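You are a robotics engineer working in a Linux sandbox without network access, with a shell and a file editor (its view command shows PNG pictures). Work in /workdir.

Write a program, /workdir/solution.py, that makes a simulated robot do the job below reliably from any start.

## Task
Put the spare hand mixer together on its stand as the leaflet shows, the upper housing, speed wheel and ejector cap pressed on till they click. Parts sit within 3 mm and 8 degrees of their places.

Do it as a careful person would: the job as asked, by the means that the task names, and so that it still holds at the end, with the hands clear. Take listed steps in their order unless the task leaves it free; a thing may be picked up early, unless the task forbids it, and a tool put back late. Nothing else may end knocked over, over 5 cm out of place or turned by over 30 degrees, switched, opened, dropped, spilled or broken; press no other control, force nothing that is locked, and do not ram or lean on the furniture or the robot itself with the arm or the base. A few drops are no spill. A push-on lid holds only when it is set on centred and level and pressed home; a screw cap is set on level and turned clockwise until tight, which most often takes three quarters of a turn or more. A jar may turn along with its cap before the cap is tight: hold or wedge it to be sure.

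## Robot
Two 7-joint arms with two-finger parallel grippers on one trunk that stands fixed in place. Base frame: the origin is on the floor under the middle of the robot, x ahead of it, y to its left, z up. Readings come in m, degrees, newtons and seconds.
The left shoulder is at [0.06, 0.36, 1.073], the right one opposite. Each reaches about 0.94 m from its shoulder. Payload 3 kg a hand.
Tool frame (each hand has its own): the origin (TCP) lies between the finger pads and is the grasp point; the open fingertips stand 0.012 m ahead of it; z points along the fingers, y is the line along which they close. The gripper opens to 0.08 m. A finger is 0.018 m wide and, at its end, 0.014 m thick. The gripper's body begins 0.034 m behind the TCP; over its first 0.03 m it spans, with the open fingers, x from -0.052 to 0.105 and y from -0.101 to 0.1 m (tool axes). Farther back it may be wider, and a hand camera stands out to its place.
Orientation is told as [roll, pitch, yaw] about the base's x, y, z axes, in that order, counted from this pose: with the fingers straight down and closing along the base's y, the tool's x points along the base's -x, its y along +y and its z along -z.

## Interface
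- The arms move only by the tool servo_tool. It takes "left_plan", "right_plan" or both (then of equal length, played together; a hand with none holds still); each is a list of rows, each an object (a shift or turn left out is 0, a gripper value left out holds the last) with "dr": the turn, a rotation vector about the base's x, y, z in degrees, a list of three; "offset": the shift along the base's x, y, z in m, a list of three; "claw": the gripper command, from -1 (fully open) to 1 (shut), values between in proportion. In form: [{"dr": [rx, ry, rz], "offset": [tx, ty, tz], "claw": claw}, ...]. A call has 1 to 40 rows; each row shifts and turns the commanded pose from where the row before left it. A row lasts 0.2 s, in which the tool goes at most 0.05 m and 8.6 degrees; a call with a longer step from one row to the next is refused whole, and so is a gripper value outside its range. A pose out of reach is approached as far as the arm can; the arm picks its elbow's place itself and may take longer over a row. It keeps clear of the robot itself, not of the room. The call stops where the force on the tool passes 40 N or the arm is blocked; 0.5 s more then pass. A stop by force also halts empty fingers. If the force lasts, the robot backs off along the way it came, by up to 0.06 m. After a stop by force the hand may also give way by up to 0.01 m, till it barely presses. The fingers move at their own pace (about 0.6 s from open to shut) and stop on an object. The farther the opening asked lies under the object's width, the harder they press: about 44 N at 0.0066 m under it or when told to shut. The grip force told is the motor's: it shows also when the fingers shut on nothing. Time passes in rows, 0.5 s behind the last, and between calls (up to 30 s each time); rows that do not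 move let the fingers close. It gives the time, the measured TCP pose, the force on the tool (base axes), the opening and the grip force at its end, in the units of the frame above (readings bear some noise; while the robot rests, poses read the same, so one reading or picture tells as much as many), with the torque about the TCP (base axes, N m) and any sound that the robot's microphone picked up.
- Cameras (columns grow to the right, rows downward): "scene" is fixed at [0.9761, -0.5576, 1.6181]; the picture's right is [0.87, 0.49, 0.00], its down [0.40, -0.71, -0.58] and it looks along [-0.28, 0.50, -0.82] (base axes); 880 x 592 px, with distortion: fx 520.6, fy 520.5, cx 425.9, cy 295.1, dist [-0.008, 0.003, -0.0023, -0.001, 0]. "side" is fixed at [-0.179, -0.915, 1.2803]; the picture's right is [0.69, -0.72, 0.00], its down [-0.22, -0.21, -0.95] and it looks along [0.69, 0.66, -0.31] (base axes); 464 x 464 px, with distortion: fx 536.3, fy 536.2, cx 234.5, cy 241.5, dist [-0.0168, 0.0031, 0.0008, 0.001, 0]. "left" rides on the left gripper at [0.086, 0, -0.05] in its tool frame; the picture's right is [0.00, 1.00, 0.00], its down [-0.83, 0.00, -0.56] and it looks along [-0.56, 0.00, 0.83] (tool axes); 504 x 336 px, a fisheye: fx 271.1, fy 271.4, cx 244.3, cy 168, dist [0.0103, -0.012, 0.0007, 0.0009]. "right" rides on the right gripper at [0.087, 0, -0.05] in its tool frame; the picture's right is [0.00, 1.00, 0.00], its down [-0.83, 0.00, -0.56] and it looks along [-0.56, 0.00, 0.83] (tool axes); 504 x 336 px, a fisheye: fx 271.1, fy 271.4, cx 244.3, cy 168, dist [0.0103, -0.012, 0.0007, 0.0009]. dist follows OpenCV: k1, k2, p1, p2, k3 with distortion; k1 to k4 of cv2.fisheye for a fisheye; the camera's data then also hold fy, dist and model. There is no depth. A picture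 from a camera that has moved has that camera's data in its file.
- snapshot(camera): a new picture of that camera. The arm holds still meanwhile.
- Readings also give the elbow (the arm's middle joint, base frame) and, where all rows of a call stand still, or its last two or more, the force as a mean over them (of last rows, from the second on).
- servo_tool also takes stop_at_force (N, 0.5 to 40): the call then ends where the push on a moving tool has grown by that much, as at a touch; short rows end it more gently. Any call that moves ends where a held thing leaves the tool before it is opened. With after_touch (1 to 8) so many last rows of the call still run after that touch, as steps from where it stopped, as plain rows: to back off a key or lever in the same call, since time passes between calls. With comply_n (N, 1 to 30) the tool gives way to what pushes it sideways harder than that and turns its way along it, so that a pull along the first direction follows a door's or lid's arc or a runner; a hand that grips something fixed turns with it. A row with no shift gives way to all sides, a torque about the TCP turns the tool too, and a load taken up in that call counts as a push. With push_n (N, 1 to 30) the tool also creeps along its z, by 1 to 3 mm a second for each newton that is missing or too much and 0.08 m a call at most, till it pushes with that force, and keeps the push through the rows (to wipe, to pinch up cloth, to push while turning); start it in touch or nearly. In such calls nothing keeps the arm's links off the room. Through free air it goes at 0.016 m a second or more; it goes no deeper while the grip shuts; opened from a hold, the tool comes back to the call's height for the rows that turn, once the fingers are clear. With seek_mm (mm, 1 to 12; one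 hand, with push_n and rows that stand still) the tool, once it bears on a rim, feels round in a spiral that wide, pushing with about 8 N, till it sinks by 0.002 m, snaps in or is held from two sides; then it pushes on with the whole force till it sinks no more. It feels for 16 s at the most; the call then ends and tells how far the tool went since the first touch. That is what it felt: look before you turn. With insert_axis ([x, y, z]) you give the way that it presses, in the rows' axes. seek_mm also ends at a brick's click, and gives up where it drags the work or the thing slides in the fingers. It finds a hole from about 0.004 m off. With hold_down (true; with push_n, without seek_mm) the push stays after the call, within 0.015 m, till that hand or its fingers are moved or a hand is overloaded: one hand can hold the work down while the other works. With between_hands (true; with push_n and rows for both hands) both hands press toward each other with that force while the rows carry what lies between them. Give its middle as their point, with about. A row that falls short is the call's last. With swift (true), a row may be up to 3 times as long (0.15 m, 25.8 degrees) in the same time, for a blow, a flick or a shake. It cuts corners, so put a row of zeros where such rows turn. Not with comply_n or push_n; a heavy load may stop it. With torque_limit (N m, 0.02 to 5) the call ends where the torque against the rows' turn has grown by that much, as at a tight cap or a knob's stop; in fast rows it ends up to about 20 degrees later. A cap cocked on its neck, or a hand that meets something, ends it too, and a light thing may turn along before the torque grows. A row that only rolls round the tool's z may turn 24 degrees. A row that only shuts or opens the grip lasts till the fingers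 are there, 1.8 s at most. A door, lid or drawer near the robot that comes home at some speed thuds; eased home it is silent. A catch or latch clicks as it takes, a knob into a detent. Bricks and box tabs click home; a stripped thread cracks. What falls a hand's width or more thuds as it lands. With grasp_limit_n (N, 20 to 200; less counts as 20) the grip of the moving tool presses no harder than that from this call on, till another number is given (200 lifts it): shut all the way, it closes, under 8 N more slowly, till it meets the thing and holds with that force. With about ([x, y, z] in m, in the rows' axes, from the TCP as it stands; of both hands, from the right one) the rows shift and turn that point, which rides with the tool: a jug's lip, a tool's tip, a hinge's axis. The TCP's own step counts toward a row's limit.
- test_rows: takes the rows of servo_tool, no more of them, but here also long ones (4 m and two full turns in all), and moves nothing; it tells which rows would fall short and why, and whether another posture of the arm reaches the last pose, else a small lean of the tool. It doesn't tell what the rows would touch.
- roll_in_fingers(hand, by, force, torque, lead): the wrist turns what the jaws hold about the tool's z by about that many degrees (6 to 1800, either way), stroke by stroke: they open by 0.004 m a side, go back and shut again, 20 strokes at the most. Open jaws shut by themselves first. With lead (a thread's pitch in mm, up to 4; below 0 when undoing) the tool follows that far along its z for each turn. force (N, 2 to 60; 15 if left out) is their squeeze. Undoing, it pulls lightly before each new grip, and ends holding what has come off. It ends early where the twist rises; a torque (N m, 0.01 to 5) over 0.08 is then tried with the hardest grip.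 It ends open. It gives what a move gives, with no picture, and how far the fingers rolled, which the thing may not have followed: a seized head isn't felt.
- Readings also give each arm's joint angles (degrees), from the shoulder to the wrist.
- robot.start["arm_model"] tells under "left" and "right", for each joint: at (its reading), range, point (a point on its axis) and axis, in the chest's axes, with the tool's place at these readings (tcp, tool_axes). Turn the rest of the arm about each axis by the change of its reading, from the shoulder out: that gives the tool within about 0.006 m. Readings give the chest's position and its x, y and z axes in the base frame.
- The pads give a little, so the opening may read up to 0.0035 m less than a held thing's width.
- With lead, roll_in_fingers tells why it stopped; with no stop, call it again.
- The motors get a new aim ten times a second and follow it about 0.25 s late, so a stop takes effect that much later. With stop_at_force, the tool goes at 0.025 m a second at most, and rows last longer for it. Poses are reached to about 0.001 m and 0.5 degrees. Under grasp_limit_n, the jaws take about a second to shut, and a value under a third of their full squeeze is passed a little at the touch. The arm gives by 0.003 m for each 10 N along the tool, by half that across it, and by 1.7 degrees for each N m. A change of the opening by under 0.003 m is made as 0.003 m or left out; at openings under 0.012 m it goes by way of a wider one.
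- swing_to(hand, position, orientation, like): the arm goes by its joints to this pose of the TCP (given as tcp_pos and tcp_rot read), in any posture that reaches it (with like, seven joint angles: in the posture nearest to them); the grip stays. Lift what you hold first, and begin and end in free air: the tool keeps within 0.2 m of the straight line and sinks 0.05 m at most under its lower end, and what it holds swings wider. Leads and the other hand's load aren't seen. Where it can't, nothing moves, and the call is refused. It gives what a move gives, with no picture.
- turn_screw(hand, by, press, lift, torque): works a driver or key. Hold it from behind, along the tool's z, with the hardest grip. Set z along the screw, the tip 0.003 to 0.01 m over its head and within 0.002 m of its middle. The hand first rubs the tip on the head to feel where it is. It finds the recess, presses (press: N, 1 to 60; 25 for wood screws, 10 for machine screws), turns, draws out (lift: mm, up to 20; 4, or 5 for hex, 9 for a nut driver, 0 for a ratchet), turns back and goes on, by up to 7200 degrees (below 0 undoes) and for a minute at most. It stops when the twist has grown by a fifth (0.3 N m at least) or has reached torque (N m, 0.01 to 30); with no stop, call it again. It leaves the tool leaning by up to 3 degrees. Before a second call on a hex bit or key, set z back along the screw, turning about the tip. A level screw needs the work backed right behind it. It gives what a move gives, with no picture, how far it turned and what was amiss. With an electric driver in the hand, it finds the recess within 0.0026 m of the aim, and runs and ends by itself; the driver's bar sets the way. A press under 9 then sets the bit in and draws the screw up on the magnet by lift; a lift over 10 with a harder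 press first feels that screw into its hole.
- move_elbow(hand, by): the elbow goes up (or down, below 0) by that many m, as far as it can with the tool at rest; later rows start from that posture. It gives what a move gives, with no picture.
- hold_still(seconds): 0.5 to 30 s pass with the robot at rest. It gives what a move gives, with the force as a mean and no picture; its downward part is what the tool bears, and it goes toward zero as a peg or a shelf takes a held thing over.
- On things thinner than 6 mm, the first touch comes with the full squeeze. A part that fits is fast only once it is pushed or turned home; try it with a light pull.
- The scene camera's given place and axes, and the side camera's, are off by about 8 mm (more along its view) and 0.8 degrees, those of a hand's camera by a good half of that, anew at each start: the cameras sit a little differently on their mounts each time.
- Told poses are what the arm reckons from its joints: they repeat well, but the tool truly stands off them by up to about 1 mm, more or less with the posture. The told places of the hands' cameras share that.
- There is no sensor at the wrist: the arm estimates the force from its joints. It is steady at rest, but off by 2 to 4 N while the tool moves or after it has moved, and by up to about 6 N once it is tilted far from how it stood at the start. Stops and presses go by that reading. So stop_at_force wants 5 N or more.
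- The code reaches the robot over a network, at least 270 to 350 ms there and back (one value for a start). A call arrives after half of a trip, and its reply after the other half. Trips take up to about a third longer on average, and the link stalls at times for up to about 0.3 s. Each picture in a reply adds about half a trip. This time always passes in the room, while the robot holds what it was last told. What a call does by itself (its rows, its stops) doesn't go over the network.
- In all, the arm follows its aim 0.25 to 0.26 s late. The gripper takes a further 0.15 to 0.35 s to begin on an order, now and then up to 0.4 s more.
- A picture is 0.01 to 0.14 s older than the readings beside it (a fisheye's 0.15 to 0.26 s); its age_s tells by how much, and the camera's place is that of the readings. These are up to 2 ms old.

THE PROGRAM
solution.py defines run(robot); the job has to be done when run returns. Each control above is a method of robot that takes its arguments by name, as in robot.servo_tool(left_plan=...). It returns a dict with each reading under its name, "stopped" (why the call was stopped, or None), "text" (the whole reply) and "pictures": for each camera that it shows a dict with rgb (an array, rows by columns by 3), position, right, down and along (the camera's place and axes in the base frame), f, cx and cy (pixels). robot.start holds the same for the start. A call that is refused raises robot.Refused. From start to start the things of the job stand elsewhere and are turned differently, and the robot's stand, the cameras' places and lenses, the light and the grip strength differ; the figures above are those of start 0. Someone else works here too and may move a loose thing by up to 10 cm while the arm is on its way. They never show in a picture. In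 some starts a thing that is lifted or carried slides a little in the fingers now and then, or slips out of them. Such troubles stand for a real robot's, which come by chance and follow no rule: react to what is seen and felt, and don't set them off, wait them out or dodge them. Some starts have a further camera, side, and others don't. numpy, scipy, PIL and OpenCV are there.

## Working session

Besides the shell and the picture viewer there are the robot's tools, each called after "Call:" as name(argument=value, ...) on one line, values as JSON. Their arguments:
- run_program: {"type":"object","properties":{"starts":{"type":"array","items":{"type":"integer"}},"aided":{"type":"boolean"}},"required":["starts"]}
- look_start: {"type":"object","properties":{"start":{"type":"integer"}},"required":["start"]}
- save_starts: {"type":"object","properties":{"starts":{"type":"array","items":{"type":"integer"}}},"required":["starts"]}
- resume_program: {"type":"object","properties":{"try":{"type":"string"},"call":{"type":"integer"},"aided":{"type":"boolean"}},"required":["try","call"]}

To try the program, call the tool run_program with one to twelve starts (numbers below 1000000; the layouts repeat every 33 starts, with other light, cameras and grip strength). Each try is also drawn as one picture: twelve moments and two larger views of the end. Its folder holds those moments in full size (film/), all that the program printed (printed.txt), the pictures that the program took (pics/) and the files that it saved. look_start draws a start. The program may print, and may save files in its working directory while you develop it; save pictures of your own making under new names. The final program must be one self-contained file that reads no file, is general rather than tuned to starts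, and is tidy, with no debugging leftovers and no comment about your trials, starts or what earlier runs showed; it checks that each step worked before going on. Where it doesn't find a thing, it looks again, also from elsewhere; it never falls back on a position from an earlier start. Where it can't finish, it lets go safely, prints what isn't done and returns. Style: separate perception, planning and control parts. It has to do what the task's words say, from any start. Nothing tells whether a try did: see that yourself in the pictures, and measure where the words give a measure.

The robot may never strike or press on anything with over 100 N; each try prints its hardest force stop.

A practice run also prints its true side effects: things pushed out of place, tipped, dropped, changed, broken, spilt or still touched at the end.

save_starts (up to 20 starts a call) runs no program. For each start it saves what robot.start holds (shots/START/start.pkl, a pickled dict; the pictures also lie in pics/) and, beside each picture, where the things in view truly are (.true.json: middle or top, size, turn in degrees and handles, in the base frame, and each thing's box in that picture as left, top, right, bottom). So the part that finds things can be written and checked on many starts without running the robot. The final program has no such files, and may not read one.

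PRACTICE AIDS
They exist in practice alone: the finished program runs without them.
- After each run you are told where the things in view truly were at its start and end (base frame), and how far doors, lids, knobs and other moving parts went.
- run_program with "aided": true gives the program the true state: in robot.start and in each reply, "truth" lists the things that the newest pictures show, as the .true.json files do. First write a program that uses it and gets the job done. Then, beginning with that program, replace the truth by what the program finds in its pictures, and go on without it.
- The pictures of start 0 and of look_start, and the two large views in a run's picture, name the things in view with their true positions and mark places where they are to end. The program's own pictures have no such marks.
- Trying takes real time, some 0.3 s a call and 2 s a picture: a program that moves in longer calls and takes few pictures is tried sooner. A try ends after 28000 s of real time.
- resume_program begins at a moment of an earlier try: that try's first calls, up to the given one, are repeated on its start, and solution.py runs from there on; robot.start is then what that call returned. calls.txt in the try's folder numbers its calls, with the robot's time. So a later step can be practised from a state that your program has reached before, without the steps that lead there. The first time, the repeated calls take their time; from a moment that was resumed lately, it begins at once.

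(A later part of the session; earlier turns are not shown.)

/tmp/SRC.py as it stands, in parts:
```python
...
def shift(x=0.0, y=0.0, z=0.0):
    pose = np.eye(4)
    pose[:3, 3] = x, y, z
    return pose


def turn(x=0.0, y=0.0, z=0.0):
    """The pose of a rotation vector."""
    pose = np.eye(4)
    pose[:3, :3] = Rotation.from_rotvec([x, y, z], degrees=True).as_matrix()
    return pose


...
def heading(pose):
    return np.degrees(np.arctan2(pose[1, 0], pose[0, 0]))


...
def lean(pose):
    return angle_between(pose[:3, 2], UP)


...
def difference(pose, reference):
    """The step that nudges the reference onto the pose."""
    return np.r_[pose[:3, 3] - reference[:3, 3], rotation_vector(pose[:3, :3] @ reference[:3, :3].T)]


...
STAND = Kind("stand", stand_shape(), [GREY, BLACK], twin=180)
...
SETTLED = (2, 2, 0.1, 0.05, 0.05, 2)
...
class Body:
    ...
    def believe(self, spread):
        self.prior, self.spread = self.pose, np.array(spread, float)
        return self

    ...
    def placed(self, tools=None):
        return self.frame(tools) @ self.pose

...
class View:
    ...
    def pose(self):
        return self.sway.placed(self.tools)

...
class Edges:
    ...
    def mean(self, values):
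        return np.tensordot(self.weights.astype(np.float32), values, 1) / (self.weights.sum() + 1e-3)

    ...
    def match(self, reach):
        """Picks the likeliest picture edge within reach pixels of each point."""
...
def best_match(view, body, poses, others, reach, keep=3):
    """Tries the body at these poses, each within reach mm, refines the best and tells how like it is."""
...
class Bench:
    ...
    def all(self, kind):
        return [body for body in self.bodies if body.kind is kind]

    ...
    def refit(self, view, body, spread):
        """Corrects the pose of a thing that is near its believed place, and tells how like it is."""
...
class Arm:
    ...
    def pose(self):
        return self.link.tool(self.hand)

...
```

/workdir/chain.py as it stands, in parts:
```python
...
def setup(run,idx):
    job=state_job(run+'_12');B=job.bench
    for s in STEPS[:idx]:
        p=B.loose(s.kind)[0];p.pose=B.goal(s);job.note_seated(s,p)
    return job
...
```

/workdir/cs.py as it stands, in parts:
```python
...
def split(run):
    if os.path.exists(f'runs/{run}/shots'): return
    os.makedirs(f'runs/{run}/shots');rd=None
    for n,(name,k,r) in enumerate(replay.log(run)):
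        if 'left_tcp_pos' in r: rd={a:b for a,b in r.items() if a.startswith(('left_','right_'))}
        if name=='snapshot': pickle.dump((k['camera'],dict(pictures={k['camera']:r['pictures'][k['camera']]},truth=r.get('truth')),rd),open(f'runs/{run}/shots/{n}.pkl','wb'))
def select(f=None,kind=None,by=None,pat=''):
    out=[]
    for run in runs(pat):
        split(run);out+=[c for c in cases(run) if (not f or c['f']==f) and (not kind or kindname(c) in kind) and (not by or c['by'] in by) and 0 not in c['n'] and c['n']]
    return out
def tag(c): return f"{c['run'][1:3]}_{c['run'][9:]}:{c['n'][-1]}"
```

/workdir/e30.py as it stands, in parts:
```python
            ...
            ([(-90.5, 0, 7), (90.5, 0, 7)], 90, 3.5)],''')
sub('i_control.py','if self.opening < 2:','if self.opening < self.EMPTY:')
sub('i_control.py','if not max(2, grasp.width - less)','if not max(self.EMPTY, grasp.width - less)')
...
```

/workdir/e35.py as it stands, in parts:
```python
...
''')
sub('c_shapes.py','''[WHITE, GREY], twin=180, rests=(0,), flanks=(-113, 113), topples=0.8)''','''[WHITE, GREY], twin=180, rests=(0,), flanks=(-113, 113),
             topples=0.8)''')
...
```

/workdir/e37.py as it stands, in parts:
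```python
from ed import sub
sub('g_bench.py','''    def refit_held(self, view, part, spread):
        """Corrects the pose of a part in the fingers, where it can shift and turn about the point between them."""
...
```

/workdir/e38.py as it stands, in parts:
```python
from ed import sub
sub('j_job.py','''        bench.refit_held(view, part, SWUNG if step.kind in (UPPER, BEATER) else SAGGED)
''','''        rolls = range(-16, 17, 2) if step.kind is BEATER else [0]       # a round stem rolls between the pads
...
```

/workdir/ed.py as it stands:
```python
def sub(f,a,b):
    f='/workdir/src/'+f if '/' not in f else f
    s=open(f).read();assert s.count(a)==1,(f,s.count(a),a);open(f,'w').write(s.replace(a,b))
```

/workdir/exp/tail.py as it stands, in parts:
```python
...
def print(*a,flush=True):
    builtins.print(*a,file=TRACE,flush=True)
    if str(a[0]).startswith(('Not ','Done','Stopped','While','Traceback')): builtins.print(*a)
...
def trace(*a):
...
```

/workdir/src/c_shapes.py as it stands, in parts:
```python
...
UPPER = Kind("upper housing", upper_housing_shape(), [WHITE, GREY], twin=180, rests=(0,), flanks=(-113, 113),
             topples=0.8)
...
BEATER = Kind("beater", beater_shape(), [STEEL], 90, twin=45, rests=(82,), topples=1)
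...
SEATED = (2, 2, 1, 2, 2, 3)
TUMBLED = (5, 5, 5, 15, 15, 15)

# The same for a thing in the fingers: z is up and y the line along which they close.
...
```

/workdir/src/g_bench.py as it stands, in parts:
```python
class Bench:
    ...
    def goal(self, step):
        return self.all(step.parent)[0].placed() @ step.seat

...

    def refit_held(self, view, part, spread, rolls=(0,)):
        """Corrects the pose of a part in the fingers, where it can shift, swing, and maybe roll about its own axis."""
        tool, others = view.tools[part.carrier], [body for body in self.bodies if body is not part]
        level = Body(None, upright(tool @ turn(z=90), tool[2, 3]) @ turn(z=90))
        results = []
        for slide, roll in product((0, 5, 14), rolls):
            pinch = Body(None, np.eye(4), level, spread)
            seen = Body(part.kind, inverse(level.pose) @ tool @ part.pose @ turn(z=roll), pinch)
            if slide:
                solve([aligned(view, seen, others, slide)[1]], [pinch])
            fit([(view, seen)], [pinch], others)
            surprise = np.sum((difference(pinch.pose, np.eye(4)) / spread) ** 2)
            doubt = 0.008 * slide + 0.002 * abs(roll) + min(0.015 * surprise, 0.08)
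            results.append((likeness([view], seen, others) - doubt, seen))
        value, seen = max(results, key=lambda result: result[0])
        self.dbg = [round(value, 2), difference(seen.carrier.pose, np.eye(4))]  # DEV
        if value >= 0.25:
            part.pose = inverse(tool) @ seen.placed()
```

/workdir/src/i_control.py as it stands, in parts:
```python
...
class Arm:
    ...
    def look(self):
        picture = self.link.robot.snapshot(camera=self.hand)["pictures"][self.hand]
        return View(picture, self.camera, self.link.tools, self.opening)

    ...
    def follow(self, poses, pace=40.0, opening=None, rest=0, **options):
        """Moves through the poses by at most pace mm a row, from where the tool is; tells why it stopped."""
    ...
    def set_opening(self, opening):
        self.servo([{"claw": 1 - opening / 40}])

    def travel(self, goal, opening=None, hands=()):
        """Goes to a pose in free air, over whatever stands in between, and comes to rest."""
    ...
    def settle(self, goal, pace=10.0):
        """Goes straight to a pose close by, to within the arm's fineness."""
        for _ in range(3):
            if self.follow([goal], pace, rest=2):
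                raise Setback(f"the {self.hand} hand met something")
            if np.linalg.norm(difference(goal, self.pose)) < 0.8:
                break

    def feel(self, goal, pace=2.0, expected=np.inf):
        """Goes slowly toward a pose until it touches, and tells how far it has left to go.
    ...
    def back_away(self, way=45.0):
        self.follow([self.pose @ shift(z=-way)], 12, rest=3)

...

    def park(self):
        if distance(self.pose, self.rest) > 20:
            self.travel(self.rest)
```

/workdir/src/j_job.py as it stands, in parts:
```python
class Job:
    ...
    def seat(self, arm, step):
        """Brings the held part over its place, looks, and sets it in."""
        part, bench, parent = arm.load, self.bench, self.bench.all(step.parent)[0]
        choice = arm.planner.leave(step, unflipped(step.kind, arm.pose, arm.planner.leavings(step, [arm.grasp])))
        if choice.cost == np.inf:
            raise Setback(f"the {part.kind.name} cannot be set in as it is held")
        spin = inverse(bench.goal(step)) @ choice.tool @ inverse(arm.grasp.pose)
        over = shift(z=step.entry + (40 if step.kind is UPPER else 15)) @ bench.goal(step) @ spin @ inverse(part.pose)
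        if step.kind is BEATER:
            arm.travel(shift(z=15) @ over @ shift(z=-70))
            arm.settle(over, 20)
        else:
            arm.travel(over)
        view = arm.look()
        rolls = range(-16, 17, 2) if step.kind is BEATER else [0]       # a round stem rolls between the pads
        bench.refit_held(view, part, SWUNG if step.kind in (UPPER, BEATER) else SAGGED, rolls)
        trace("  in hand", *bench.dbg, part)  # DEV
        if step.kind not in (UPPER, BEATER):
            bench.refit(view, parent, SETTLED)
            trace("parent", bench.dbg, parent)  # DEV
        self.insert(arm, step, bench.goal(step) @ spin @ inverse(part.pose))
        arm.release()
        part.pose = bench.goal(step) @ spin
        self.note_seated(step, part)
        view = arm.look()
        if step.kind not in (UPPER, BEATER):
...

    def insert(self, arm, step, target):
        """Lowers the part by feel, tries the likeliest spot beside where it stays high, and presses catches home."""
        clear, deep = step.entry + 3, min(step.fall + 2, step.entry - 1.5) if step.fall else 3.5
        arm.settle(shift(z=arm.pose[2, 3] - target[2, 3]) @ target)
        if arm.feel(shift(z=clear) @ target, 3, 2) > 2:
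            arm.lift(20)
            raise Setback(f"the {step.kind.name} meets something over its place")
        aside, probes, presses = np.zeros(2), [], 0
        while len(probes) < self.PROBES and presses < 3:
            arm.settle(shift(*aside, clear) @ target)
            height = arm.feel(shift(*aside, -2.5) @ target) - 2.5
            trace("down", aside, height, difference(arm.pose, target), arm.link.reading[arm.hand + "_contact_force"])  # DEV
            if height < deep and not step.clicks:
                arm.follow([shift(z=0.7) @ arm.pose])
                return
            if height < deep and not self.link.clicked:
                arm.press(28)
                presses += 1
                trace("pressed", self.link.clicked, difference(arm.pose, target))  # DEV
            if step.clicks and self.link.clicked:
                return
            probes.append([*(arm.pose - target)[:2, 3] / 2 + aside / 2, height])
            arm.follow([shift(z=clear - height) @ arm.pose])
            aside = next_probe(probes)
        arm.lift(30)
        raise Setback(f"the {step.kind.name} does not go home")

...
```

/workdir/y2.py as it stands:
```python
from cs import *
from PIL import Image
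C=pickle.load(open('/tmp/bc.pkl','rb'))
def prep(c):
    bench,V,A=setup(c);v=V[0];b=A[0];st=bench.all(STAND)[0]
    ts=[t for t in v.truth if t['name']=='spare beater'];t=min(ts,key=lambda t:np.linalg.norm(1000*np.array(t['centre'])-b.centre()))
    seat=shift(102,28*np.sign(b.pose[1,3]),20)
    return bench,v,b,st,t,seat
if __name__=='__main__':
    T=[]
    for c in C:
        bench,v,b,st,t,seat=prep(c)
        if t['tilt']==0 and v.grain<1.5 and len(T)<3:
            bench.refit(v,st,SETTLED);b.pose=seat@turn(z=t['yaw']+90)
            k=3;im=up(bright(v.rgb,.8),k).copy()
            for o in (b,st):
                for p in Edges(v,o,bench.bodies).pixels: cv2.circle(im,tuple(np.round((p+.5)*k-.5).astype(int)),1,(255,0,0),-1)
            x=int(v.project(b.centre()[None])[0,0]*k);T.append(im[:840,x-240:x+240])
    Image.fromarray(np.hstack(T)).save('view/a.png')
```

View /workdir/view/a.png

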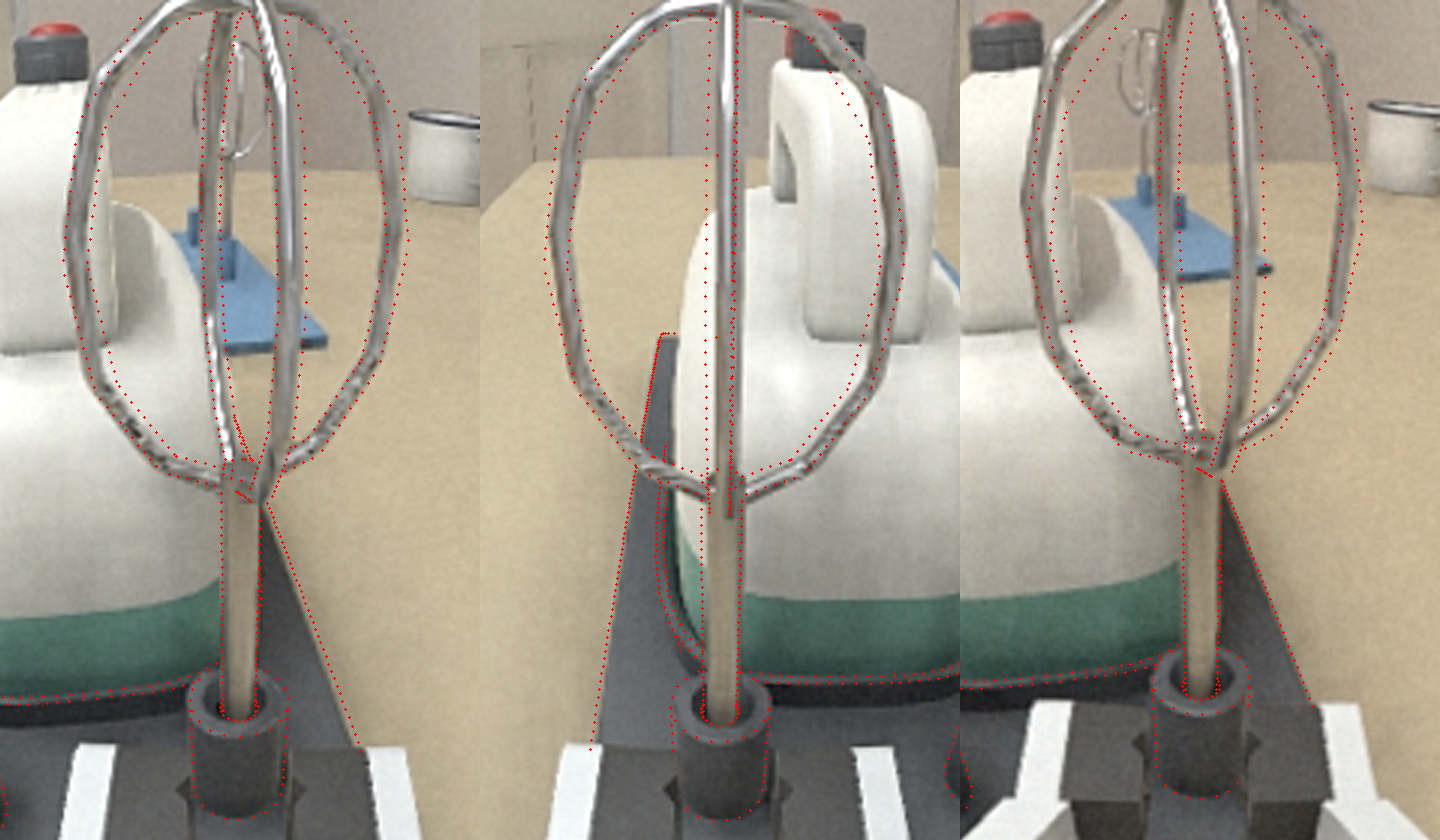

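```bash
cd /workdir && export OMP_NUM_THREADS=1 OPENBLAS_NUM_THREADS=1 && cat > y3.py <<'E'
from y2 import *
from multiprocessing import Pool
def one(c):
    bench,v,b,st,t,seat=prep(c);t0=time.time();s0=st.pose
    val0=bench.refit(v,st,SETTLED)
    base=seat@turn(z=heading(b.pose))
    poses=[base@turn(x,y,z) for x,y,z in product((-2.4,-1.2,0,1.2,2.4),(-2.4,-1.2,0,1.2,2.4),(-6,0,6))]
    val=best_match(v,b.believe(SP),poses,bench.bodies,1,5)
    S=[u for u in v.truth if u['name']=='mixer stand']
    S=S[0]['centre'][:2] if S else (.764,-.106)
    tr=1000*(np.array(t['centre'][:2])-S)-[seat[1,3],-102]
    P=b.placed();ax=P[:2,2]*57.3
    return tag(c),t['tilt'],tr,ax,val,val0,(P-st.pose@seat)[:3,3],time.time()-t0,(st.pose-s0)[:2,3]
SP=eval(sys.argv[1])
R=Pool(2).map(one,C)
R.sort(key=lambda r:np.hypot(*r[3]))
print(' | '.join('%d:%.1f'%(r[1],np.hypot(*r[3])) for r in R))
U=np.array([r[3] for r in R if r[1]==0]);print('upright mean',U.mean(0),'sd',U.std(0),'foot',np.mean([r[6] for r in R if r[1]==0],0),'stand shift',np.mean([r[8] for r in R],0),np.std([r[8] for r in R],0))
Lg=[r for r in R if r[1]>1];E=np.array([r[3]-r[2]/np.linalg.norm(r[2])*2.5 for r in Lg]);print('lean err mean',E.mean(0),'sd',E.std(0),'val',np.min([r[4] for r in R]).round(2),np.mean([r[4] for r in R]).round(2),'stand',np.min([r[5] for r in R]).round(2),'t',np.mean([r[7] for r in R]).round(1))
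E
python y3.py "(0.4,0.4,0.3,2,2,5)"; python y3.py "(0.15,0.15,0.1,2,2,5)"; python y3.py "(0.8,0.15,0.1,2,2,5)"
```

```text
0:0.1 | 0:0.1 | 0:0.2 | 0:0.2 | 0:0.2 | 0:0.2 | 0:0.3 | 0:0.3 | 0:0.3 | 0:0.3 | 0:0.5 | 0:0.5 | 0:0.5 | 0:0.5 | 0:0.6 | 0:0.6 | 0:0.6 | 0:0.7 | 0:0.7 | 0:0.9 | 0:1.0 | 0:1.0 | 0:1.2 | 2:1.3 | 2:1.5 | 2:1.6 | 2:1.6 | 2:1.7 | 2:1.8 | 2:1.8 | 2:1.8 | 1:1.8 | 2:1.8 | 2:1.9 | 2:2.0 | 3:2.0 | 3:2.0 | 3:2.1 | 2:2.2 | 3:2.2 | 3:2.2 | 3:2.2 | 2:2.2 | 2:2.3 | 2:2.3 | 3:2.3 | 2:2.4 | 3:2.4 | 2:2.4 | 3:2.5 | 3:2.6 | 3:2.6 | 3:2.6 | 3:2.6 | 3:2.7 | 3:2.8 | 3:2.8 | 3:3.1 | 3:3.2
upright mean [ 0.03 -0.3 ] sd [0.32 0.4 ] foot [-0.06  0.04 -0.07] stand shift [-0.59 -1.55] [0.67 0.78]
lean err mean [-0.07 -0.28] sd [0.46 0.41] val 0.44 0.58 stand 0.35 t 1.6
0:0.1 | 0:0.2 | 0:0.3 | 0:0.3 | 0:0.3 | 0:0.3 | 0:0.3 | 0:0.4 | 0:0.5 | 0:0.6 | 0:0.7 | 0:0.7 | 0:0.7 | 0:0.8 | 0:0.8 | 0:0.9 | 0:0.9 | 0:0.9 | 0:0.9 | 0:1.0 | 0:1.0 | 0:1.1 | 2:1.1 | 0:1.2 | 2:1.4 | 2:1.4 | 2:1.5 | 2:1.6 | 2:1.7 | 3:1.7 | 2:1.7 | 2:1.8 | 2:1.8 | 3:1.9 | 2:1.9 | 2:2.0 | 3:2.0 | 2:2.1 | 1:2.1 | 2:2.1 | 3:2.1 | 2:2.2 | 2:2.2 | 3:2.2 | 3:2.3 | 2:2.3 | 3:2.3 | 3:2.4 | 2:2.5 | 3:2.5 | 3:2.5 | 3:2.5 | 3:2.6 | 3:2.6 | 3:2.6 | 3:2.6 | 3:2.7 | 3:2.8 | 3:3.2
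upright mean [-0.02 -0.36] sd [0.47 0.39] foot [-0.02  0.01 -0.  ] stand shift [-0.59 -1.55] [0.67 0.78]
lean err mean [-0.11 -0.28] sd [0.65 0.5 ] val 0.41 0.55 stand 0.35 t 1.4
0:0.0 | 0:0.2 | 0:0.2 | 0:0.3 | 0:0.4 | 0:0.4 | 0:0.4 | 0:0.4 | 0:0.5 | 0:0.5 | 0:0.7 | 0:0.8 | 0:0.9 | 0:0.9 | 0:1.1 | 0:1.1 | 0:1.1 | 2:1.1 | 0:1.1 | 0:1.1 | 0:1.2 | 0:1.3 | 2:1.3 | 2:1.4 | 2:1.5 | 2:1.6 | 0:1.6 | 2:1.7 | 3:1.7 | 2:1.7 | 2:1.8 | 3:1.8 | 2:1.8 | 0:1.9 | 3:1.9 | 1:2.0 | 2:2.0 | 2:2.0 | 3:2.0 | 3:2.0 | 2:2.0 | 2:2.1 | 2:2.1 | 3:2.1 | 3:2.1 | 2:2.2 | 3:2.3 | 2:2.3 | 3:2.3 | 3:2.4 | 2:2.5 | 3:2.5 | 3:2.6 | 3:2.7 | 3:2.7 | 3:2.7 | 3:2.9 | 3:3.0 | 3:3.1
upright mean [ 0.01 -0.55] sd [0.44 0.6 ] foot [-0.03  0.34 -0.  ] stand shift [-0.59 -1.55] [0.67 0.78]
lean err mean [-0.1  -0.43] sd [0.63 0.5 ] val 0.41 0.56 stand 0.35 t 1.4
```

```bash
cd /workdir && export OMP_NUM_THREADS=1 OPENBLAS_NUM_THREADS=1 && cat > y4.py <<'E'
from y2 import *
from multiprocessing import Pool
import re
H=[]
for pat in ('025_','026_','027_','028_','030_'): H+=select('refit_held',['beater'],['seat'],pat)
def one(c):
    hs=[h for h in H if h['run']==c['run'] and h['n'][0]<c['n'][0]];h=hs[-1]
    bench,v,b,st,t,seat=prep(c);s0=st.pose@seat;bench.refit(v,st,SETTLED);after=(st.pose@seat-s0)[:2,3]
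    bench,V,A=setup(h);st=bench.all(STAND)[0];s0=st.pose@seat;val=bench.refit(V[0],st,SETTLED);over=(st.pose@seat-s0)[:2,3]
    n=0;D=[]
    for l in open(f"runs/{c['run']}/trace.txt",errors='ignore'):
        m=re.match(r'\[(\d+)\] down \[(.*?)\] (\S+) \[(.*?)\]',l)
        if m and h['n'][0]<int(m[1])<c['n'][0]: D.append((np.array(m[2].split(),float),float(m[3])))
    return tag(c),val,over,after,len(D),D[-1][0],t['tilt']
R=Pool(2).map(one,C)
O=np.array([r[2] for r in R]);A=np.array([r[3] for r in R]);print('over',O.mean(0),O.std(0),'after',A.mean(0),A.std(0),'diff sd',(O-A).std(0),'val',min(r[1] for r in R),np.mean([r[1] for r in R]))
for r in R:
    if r[4]>1: print(r[0],r[2].round(1),r[3].round(1),r[4],r[5],r[6],end=' | ')
print();k=np.array([r[4]==1 for r in R]);print('first try',k.sum(),O[k].mean(0),'others',O[~k].mean(0));u=np.array([r[6]==0 for r in R]);print('upright',O[u&k].mean(0),np.linalg.norm(O[u&k],axis=1).mean(),'leaning',O[~u&k].mean(0),np.linalg.norm(O[~u&k],axis=1).mean())
E
python y4.py
```

```text
over [-0.32 -0.27] [0.72 0.57] after [-0.72 -1.43] [0.82 0.77] diff sd [0.69 0.88] val 0.0 0.16031102111251203
25_340:463 [0. 0.] [-1.3 -1.3] 4 [-0.5 -1.5] 3 | 26_200:121 [-1.1 -2. ] [-1.5 -2.3] 9 [-2.  -2.5] 2 | 26_200:198 [-1.8 -1.9] [-2.2 -2.2] 3 [-1.5 -0.5] 2 | 26_344:299 [0. 0.] [ 0.1 -2.6] 3 [-0.5 -0.5] 3 | 26_346:332 [-2.  -2.1] [-1.8 -3. ] 3 [-1.  2.] 2 | 26_348:311 [0. 0.] [-0.8 -0.2] 3 [-1. -1.] 3 | 26_349:379 [-0.3 -2.1] [-0.7 -1. ] 5 [-1.  -2.5] 3 | 26_351:288 [0. 0.] [-0.4 -1.3] 2 [-1.   0.5] 2 | 26_351:431 [0. 0.] [-1.1 -1.1] 13 [-2. -4.] 3 | 27_337:319 [0. 0.] [-0.1 -2.1] 4 [-1.5  0.5] 3 | 27_354:416 [0. 0.] [ 0.  -1.7] 3 [-1. -1.] 3 | 27_354:453 [-1.4 -0.8] [-1.2 -1.5] 3 [ 0.5 -1.5] 1 | 27_355:428 [0. 0.] [-0.4 -1.3] 3 [-1. -1.] 0 | 27_355:461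 [0. 0.] [-2.  -1.4] 2 [-1. -1.] 0 | 27_356:500 [0. 0.] [-0.  -0.7] 5 [-0.5 -3.5] 2 | 27_356:592 [-0.8 -0.5] [-0.4 -0.6] 2 [-1.  0.] 0 | 27_357:636 [0. 0.] [-0.8 -1.1] 5 [-1.   1.5] 0 | 27_359:434 [ 0.6 -1. ] [ 0.4 -1.3] 4 [ 0.5 -1. ] 0 | 27_362:388 [0. 0.] [-0.1 -1.3] 3 [-1. -1.] 2 | 27_363:540 [-0.3 -1. ] [-0.4 -1.5] 6 [-1.5 -3. ] 3 | 28_371:240 [0. 0.] [ 0.4 -3.5] 2 [ 0. -1.] 0 | 
first try 38 [-0.31 -0.12] others [-0.34 -0.55]
upright [-0.03 -0.09] 0.16999537477391685 leaning [-0.54 -0.14] 0.5842311310009433
```

```bash
cd /workdir && export OMP_NUM_THREADS=1 OPENBLAS_NUM_THREADS=1 && python - <<'E'
from ed import sub
sub('c_shapes.py','''TUMBLED = (5, 5, 5, 15, 15, 15)
''','''SOCKETED = (0.4, 0.4, 0.3, 2, 2, 5)
TUMBLED = (5, 5, 5, 15, 15, 15)
''')
sub('g_bench.py','''    def refit_held(self,''','''    def leans(self, view, beater, seat):
        """Finds how a beater stands in its socket, and tells whether it leans on the socket's wall."""
        angles = np.linspace(-2.4, 2.4, 5)
        poses = [seat @ turn(*vector) for vector in product(angles, angles, (-6, 0, 6))]
        value = best_match(view, beater.believe(SOCKETED), poses, self.bodies, 1, 5)
        self.dbg = [round(value, 2), beater.placed()[:2, 2] * 57.3]  # DEV
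        return value > 0.3 and lean(beater.pose) > 1.4

    def refit_held(self,''')
sub('i_control.py','''    def park(self):
''','''    def nudge(self, start, end):
        """Pinches what it has just let go once more, moves it a little, and lets go again."""
        self.settle(start @ shift(z=-22))
        if self.feel(start, 4, 2.5) < 2.5:
            self.set_opening(0)
            trace("  pinched", self.opening, difference(self.pose, start))  # DEV
            self.follow([end], 1, rest=3)
            trace("  nudged", difference(end, start), difference(self.pose, end), self.link.reading[self.hand + "_contact_force"])  # DEV
            self.set_opening(self.grasp.release_opening)
        self.back_away()

    def park(self):
''')
sub('j_job.py','''            arm.travel(shift(z=15) @ over @ shift(z=-70))
''','''            arm.travel(shift(z=15) @ over @ shift(z=-70))
            before = bench.goal(step)  # DEV
            bench.refit(arm.look(), parent, SETTLED)
            trace("  stand before", bench.dbg, (bench.goal(step) - before)[:2, 3])  # DEV
''')
sub('j_job.py','''        view = arm.look()
        if step.kind not in (UPPER, BEATER):
            bench.refit(view, parent, SETTLED)
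        if step.clicks:
''','''        view = self.straighten(arm, part, step.seat @ spin) if step.kind is BEATER else arm.look()
        if step.kind not in (UPPER, BEATER):
            bench.refit(view, parent, SETTLED)
        if step.clicks:
''')
sub('j_job.py','''    def insert(self, arm, step, target):
''','''    def straighten(self, arm, beater, seat):
        """Stands a beater up on its foot if it has come to lean in its socket, and gives the last view of it."""
        stand = beater.carrier
        for tries_left in (3, 2, 1, 0):
            view = arm.look()
            before = stand.pose @ seat  # DEV
            self.bench.refit(view, stand, SETTLED)
            trace("  stand after", self.bench.dbg, (stand.pose @ seat - before)[:2, 3])  # DEV
            self.bench.leans(view, beater, seat)  # DEV
            trace("  leans", *self.bench.dbg, beater)  # DEV
            if not tries_left or not self.bench.leans(view, beater, seat):
                return view
            arm.nudge(beater.placed() @ arm.grasp.pose, stand.placed() @ seat @ arm.grasp.pose)

    def insert(self, arm, step, target):
''')
E
./mk "only=[0,9,12,13]"
```

```text
(no output)
```

Call:
run_program(starts=[24,57,1,5,12,20], aided=true)

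```text
start 24: the program ran to its end; ended at 450 s after 159 calls; force stops 0; side effects: none; picture: runs/034_start24/film.png
truly, at the start (base frame, m): lower mixer housing middle [0.612, 0.173, 0.757], turned -85.0 degrees; worm wheel middle [0.789, 0.218, 0.77], turned -65.0 degrees; brush holder middle [0.729, -0.355, 0.758], turned -96.0 degrees; spare beater middle [0.84, 0.291, 0.819], turned -65.0 degrees; worm wheel middle [0.814, 0.164, 0.77], turned -65.0 degrees; brush holder middle [0.65, -0.376, 0.758], turned -62.0 degrees; spare beater middle [0.874, 0.219, 0.819], turned -65.0 degrees; mixer motor middle [0.59, -0.067, 0.758], turned -89.0 degrees; speed switch middle [0.645, -0.33, 0.759], turned -73.0 degrees; ejector yoke middle [0.645, -0.227, 0.752], turned -129.0 degrees; ejector spring middle [0.766, 0.268, 0.756], turned -65.0 degrees; upper mixer housing middle [0.824, -0.384, 0.791], turned -85.0 degrees; speed wheel middle [0.687, -0.313, 0.747], turned -89.0 degrees; ejector cap middle [0.743, -0.439, 0.749], turned -128.0 degrees; mixer stand middle [0.764, -0.106, 0.763], turned -90.0 degrees
truly, at the end (base frame, m): lower mixer housing middle [0.764, -0.091, 0.777], turned -90.0 degrees; worm wheel middle [0.789, 0.218, 0.77], turned -65.0 degrees; brush holder middle [0.729, -0.355, 0.758], turned -96.0 degrees; spare beater middle [0.792, -0.208, 0.831], turned -90.0 degrees; worm wheel middle [0.814, 0.164, 0.77], turned -65.0 degrees; brush holder middle [0.65, -0.376, 0.758], turned -62.0 degrees; spare beater middle [0.736, -0.208, 0.831], turned -91.0 degrees; mixer motor middle [0.59, -0.067, 0.758], turned -89.0 degrees; speed switch middle [0.645, -0.33, 0.759], turned -73.0 degrees; ejector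 yoke middle [0.645, -0.227, 0.752], turned -129.0 degrees; ejector spring middle [0.766, 0.268, 0.756], turned -65.0 degrees; upper mixer housing middle [0.764, -0.091, 0.84], turned -90.0 degrees; speed wheel middle [0.687, -0.313, 0.747], turned -89.0 degrees; ejector cap middle [0.743, -0.439, 0.749], turned -128.0 degrees
Done: the mixer is assembled.

start 57: the program ran to its end; ended at 554 s after 161 calls; force stops 0; side effects: none; picture: runs/034_start57/film.png
truly, at the start (base frame, m): lower mixer housing middle [0.612, 0.173, 0.757], turned -85.0 degrees; worm wheel middle [0.789, 0.218, 0.77], turned -65.0 degrees; brush holder middle [0.729, -0.355, 0.758], turned -96.0 degrees; spare beater middle [0.84, 0.291, 0.819], turned -65.0 degrees; worm wheel middle [0.814, 0.164, 0.77], turned -65.0 degrees; brush holder middle [0.65, -0.376, 0.758], turned -62.0 degrees; spare beater middle [0.874, 0.219, 0.819], turned -65.0 degrees; mixer motor middle [0.59, -0.067, 0.758], turned -89.0 degrees; speed switch middle [0.645, -0.33, 0.759], turned -73.0 degrees; ejector yoke middle [0.645, -0.227, 0.752], turned -129.0 degrees; ejector spring middle [0.766, 0.268, 0.756], turned -65.0 degrees; upper mixer housing middle [0.824, -0.384, 0.791], turned -85.0 degrees; speed wheel middle [0.687, -0.313, 0.747], turned -89.0 degrees; ejector cap middle [0.743, -0.439, 0.749], turned -128.0 degrees; mixer stand middle [0.764, -0.106, 0.763], turned -90.0 degrees; drying board middle [0.836, 0.212, 0.756], turned -65.0 degrees
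truly, at the end (base frame, m): lower mixer housing middle [0.765, -0.09, 0.777], turned -90.0 degrees; worm wheel middle [0.789, 0.218, 0.77], turned -65.0 degrees; brush holder middle [0.729, -0.355, 0.758], turned -96.0 degrees; spare beater middle [0.792, -0.208, 0.831], turned -90.0 degrees; worm wheel middle [0.814, 0.164, 0.77], turned -65.0 degrees; brush holder middle [0.65, -0.376, 0.758], turned -62.0 degrees; spare beater middle [0.736, -0.208, 0.831], turned -90.0 degrees; mixer motor middle [0.59, -0.067, 0.758], turned -89.0 degrees; speed switch middle [0.645, -0.33, 0.759], turned -73.0 degrees; ejector yoke middle [0.645, -0.227, 0.752], turned -129.0 degrees; ejector spring middle [0.766, 0.268, 0.756], turned -65.0 degrees; upper mixer housing middle [0.765, -0.09, 0.84], turned -90.0 degrees; speed wheel middle [0.687, -0.313, 0.747], turned -89.0 degrees; ejector cap middle [0.743, -0.439, 0.749], turned -128.0 degrees
Done: the mixer is assembled.

start 1: the program ran to its end; ended at 407 s after 140 calls; force stops 0; side effects: none; picture: runs/034_start1/film.png
truly, at the start (base frame, m): lower mixer housing middle [0.636, 0.214, 0.757], turned -100.0 degrees; worm wheel middle [0.785, 0.269, 0.77], turned -81.0 degrees; brush holder middle [0.598, -0.306, 0.758], turned -65.0 degrees; spare beater middle [0.854, 0.325, 0.819], turned -81.0 degrees; worm wheel middle [0.794, 0.21, 0.77], turned -81.0 degrees; brush holder middle [0.641, -0.345, 0.758], turned -114.0 degrees; spare beater middle [0.866, 0.246, 0.819], turned -81.0 degrees; mixer motor middle [0.637, 0.001, 0.758], turned -122.0 degrees; speed switch middle [0.642, -0.422, 0.759], turned -76.0 degrees; ejector yoke middle [0.651, -0.207, 0.752], turned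 -74.0 degrees; ejector spring middle [0.777, 0.323, 0.756], turned -81.0 degrees; upper mixer housing middle [0.848, -0.417, 0.791], turned -67.0 degrees; speed wheel middle [0.666, -0.309, 0.747], turned -75.0 degrees; ejector cap middle [0.713, -0.448, 0.749], turned -102.0 degrees; mixer stand middle [0.764, -0.106, 0.763], turned -90.0 degrees; drying board middle [0.828, 0.25, 0.756], turned -81.0 degrees
truly, at the end (base frame, m): lower mixer housing middle [0.765, -0.09, 0.777], turned -90.0 degrees; worm wheel middle [0.785, 0.269, 0.77], turned -81.0 degrees; brush holder middle [0.598, -0.306, 0.758], turned -65.0 degrees; spare beater middle [0.793, -0.208, 0.831], turned -179.0 degrees; worm wheel middle [0.794, 0.21, 0.77], turned -81.0 degrees; brush holder middle [0.641, -0.345, 0.758], turned -114.0 degrees; spare beater middle [0.736, -0.208, 0.831], turned -180.0 degrees; mixer motor middle [0.637, 0.001, 0.758], turned -122.0 degrees; speed switch middle [0.642, -0.422, 0.759], turned -76.0 degrees; ejector yoke middle [0.651, -0.207, 0.752], turned -74.0 degrees; ejector spring middle [0.777, 0.323, 0.756], turned -81.0 degrees; upper mixer housing middle [0.765, -0.09, 0.84], turned -90.0 degrees; speed wheel middle [0.666, -0.309, 0.747], turned -75.0 degrees; ejector cap middle [0.713, -0.448, 0.749], turned -102.0 degrees
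Done: the mixer is assembled.

start 5: the program ran to its end; ended at 602 s after 220 calls; force stops 0; side effects: none; picture: runs/034_start5/film.png
truly, at the start (base frame, m): lower mixer housing middle [0.614, 0.129, 0.757], turned -93.0 degrees; worm wheel middle [0.785, 0.236, 0.77], turned -70.0 degrees; brush holder middle [0.639, -0.291, 0.758], turned -56.0 degrees; spare beater middle [0.842, 0.305, 0.819], turned -70.0 degrees; worm wheel middle [0.806, 0.18, 0.77], turned -70.0 degrees; brush holder middle [0.586, -0.283, 0.758], turned -122.0 degrees; spare beater middle [0.87, 0.23, 0.819], turned -70.0 degrees; mixer motor middle [0.61, -0.119, 0.758], turned -94.0 degrees; speed switch middle [0.662, -0.435, 0.759], turned -89.0 degrees; ejector yoke middle [0.61, -0.237, 0.752], turned -75.0 degrees; ejector spring middle [0.766, 0.288, 0.756], turned -70.0 degrees; upper mixer housing middle [0.884, -0.341, 0.791], turned -85.0 degrees; speed wheel middle [0.666, -0.182, 0.747], turned -54.0 degrees; ejector cap middle [0.749, -0.38, 0.749], turned -55.0 degrees; mixer stand middle [0.764, -0.106, 0.763], turned -90.0 degrees; drying board middle [0.831, 0.226, 0.756], turned -70.0 degrees
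truly, at the end (base frame, m): lower mixer housing middle [0.765, -0.091, 0.777], turned -90.0 degrees; worm wheel middle [0.785, 0.236, 0.77], turned -70.0 degrees; brush holder middle [0.639, -0.291, 0.758], turned -56.0 degrees; spare beater middle [0.794, -0.208, 0.831], turned -97.0 degrees; worm wheel middle [0.806, 0.18, 0.77], turned -70.0 degrees; brush holder middle [0.586, -0.283, 0.758], turned -122.0 degrees; spare beater middle [0.738, -0.208, 0.831], turned 175.0 degrees; mixer motor middle [0.61, -0.119, 0.758], turned -94.0 degrees; speed switch middle [0.662, -0.435, 0.759], turned -89.0 degrees; ejector yoke middle [0.61, -0.237, 0.752], turned -75.0 degrees; ejector spring middle [0.766, 0.288, 0.756], turned -70.0 degrees; upper mixer housing middle [0.765, -0.091, 0.84], turned -90.0 degrees; speed wheel middle [0.666, -0.182, 0.747], turned -54.0 degrees; ejector cap middle [0.749, -0.38, 0.749], turned -55.0 degrees
Done: the mixer is assembled.

start 12: the program ran to its end; ended at 416 s after 138 calls; force stops 0; side effects: none; picture: runs/034_start12/film.png
truly, at the start (base frame, m): lower mixer housing middle [0.62, 0.163, 0.757], turned -101.0 degrees; worm wheel middle [0.794, 0.178, 0.77], turned -82.0 degrees; brush holder middle [0.567, -0.203, 0.758], turned -90.0 degrees; spare beater middle [0.865, 0.233, 0.819], turned -82.0 degrees; worm wheel middle [0.802, 0.119, 0.77], turned -82.0 degrees; brush holder middle [0.667, -0.306, 0.758], turned -120.0 degrees; spare beater middle [0.875, 0.154, 0.819], turned -82.0 degrees; mixer motor middle [0.603, -0.075, 0.758], turned -90.0 degrees; speed switch middle [0.623, -0.327, 0.759], turned -121.0 degrees; ejector yoke middle [0.664, -0.257, 0.752],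 turned -109.0 degrees; ejector spring middle [0.787, 0.233, 0.756], turned -82.0 degrees; upper mixer housing middle [0.825, -0.407, 0.791], turned -75.0 degrees; speed wheel middle [0.716, -0.308, 0.747], turned -76.0 degrees; ejector cap middle [0.693, -0.442, 0.749], turned -76.0 degrees; mixer stand middle [0.764, -0.106, 0.763], turned -90.0 degrees
truly, at the end (base frame, m): lower mixer housing middle [0.765, -0.091, 0.777], turned -90.0 degrees; worm wheel middle [0.794, 0.178, 0.77], turned -82.0 degrees; brush holder middle [0.567, -0.203, 0.758], turned -90.0 degrees; spare beater middle [0.736, -0.208, 0.831], turned 179.0 degrees; worm wheel middle [0.802, 0.119, 0.77], turned -82.0 degrees; brush holder middle [0.667, -0.306, 0.758], turned -120.0 degrees; spare beater middle [0.792, -0.208, 0.831], turned -179.0 degrees; mixer motor middle [0.603, -0.075, 0.758], turned -90.0 degrees; speed switch middle [0.623, -0.327, 0.759], turned -121.0 degrees; ejector yoke middle [0.664, -0.257, 0.752], turned -109.0 degrees; ejector spring middle [0.787, 0.233, 0.756], turned -82.0 degrees; upper mixer housing middle [0.765, -0.091, 0.84], turned -90.0 degrees; speed wheel middle [0.716, -0.308, 0.747], turned -76.0 degrees; ejector cap middle [0.693, -0.442, 0.749], turned -76.0 degrees
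Done: the mixer is assembled.

start 20: the program ran to its end; ended at 415 s after 117 calls; force stops 0; side effects: none; picture: runs/034_start20/film.png
truly, at the start (base frame, m): lower mixer housing middle [0.622, 0.193, 0.757], turned -83.0 degrees; worm wheel middle [0.809, 0.238, 0.77], turned -91.0 degrees; brush holder middle [0.688, -0.275, 0.758], turned -108.0 degrees; spare beater middle [0.887, 0.281, 0.819], turned -91.0 degrees; worm wheel middle [0.807, 0.178, 0.77], turned -91.0 degrees; brush holder middle [0.616, -0.359, 0.758], turned -68.0 degrees; spare beater middle [0.885, 0.201, 0.819], turned -91.0 degrees; mixer motor middle [0.603, -0.097, 0.758], turned -81.0 degrees; speed switch middle [0.691, -0.476, 0.759], turned -88.0 degrees; ejector yoke middle [0.643, -0.196, 0.752], turned -105.0 degrees; ejector spring middle [0.81, 0.293, 0.756], turned -91.0 degrees; upper mixer housing middle [0.834, -0.356, 0.791], turned -119.0 degrees; speed wheel middle [0.664, -0.33, 0.747], turned -121.0 degrees; ejector cap middle [0.602, -0.323, 0.749], turned -126.0 degrees; mixer stand middle [0.764, -0.106, 0.763], turned -90.0 degrees
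truly, at the end (base frame, m): lower mixer housing middle [0.765, -0.09, 0.777], turned -90.0 degrees; worm wheel middle [0.809, 0.238, 0.77], turned -91.0 degrees; brush holder middle [0.688, -0.275, 0.758], turned -108.0 degrees; spare beater middle [0.736, -0.208, 0.831], turned -180.0 degrees; worm wheel middle [0.807, 0.178, 0.77], turned -91.0 degrees; brush holder middle [0.616, -0.359, 0.758], turned -68.0 degrees; spare beater middle [0.792, -0.208, 0.831], turned -177.0 degrees; mixer motor middle [0.603, -0.097, 0.758], turned -81.0 degrees; speed switch middle [0.691, -0.476, 0.759], turned -88.0 degrees; ejector yoke middle [0.643, -0.196, 0.752], turned -105.0 degrees; ejector spring middle [0.81, 0.293, 0.756], turned -91.0 degrees; upper mixer housing middle [0.765, -0.09, 0.84], turned -90.0 degrees; speed wheel middle [0.664, -0.33, 0.747], turned -121.0 degrees; ejector cap middle [0.602, -0.323, 0.749], turned -126.0 degrees
Done: the mixer is assembled.
```

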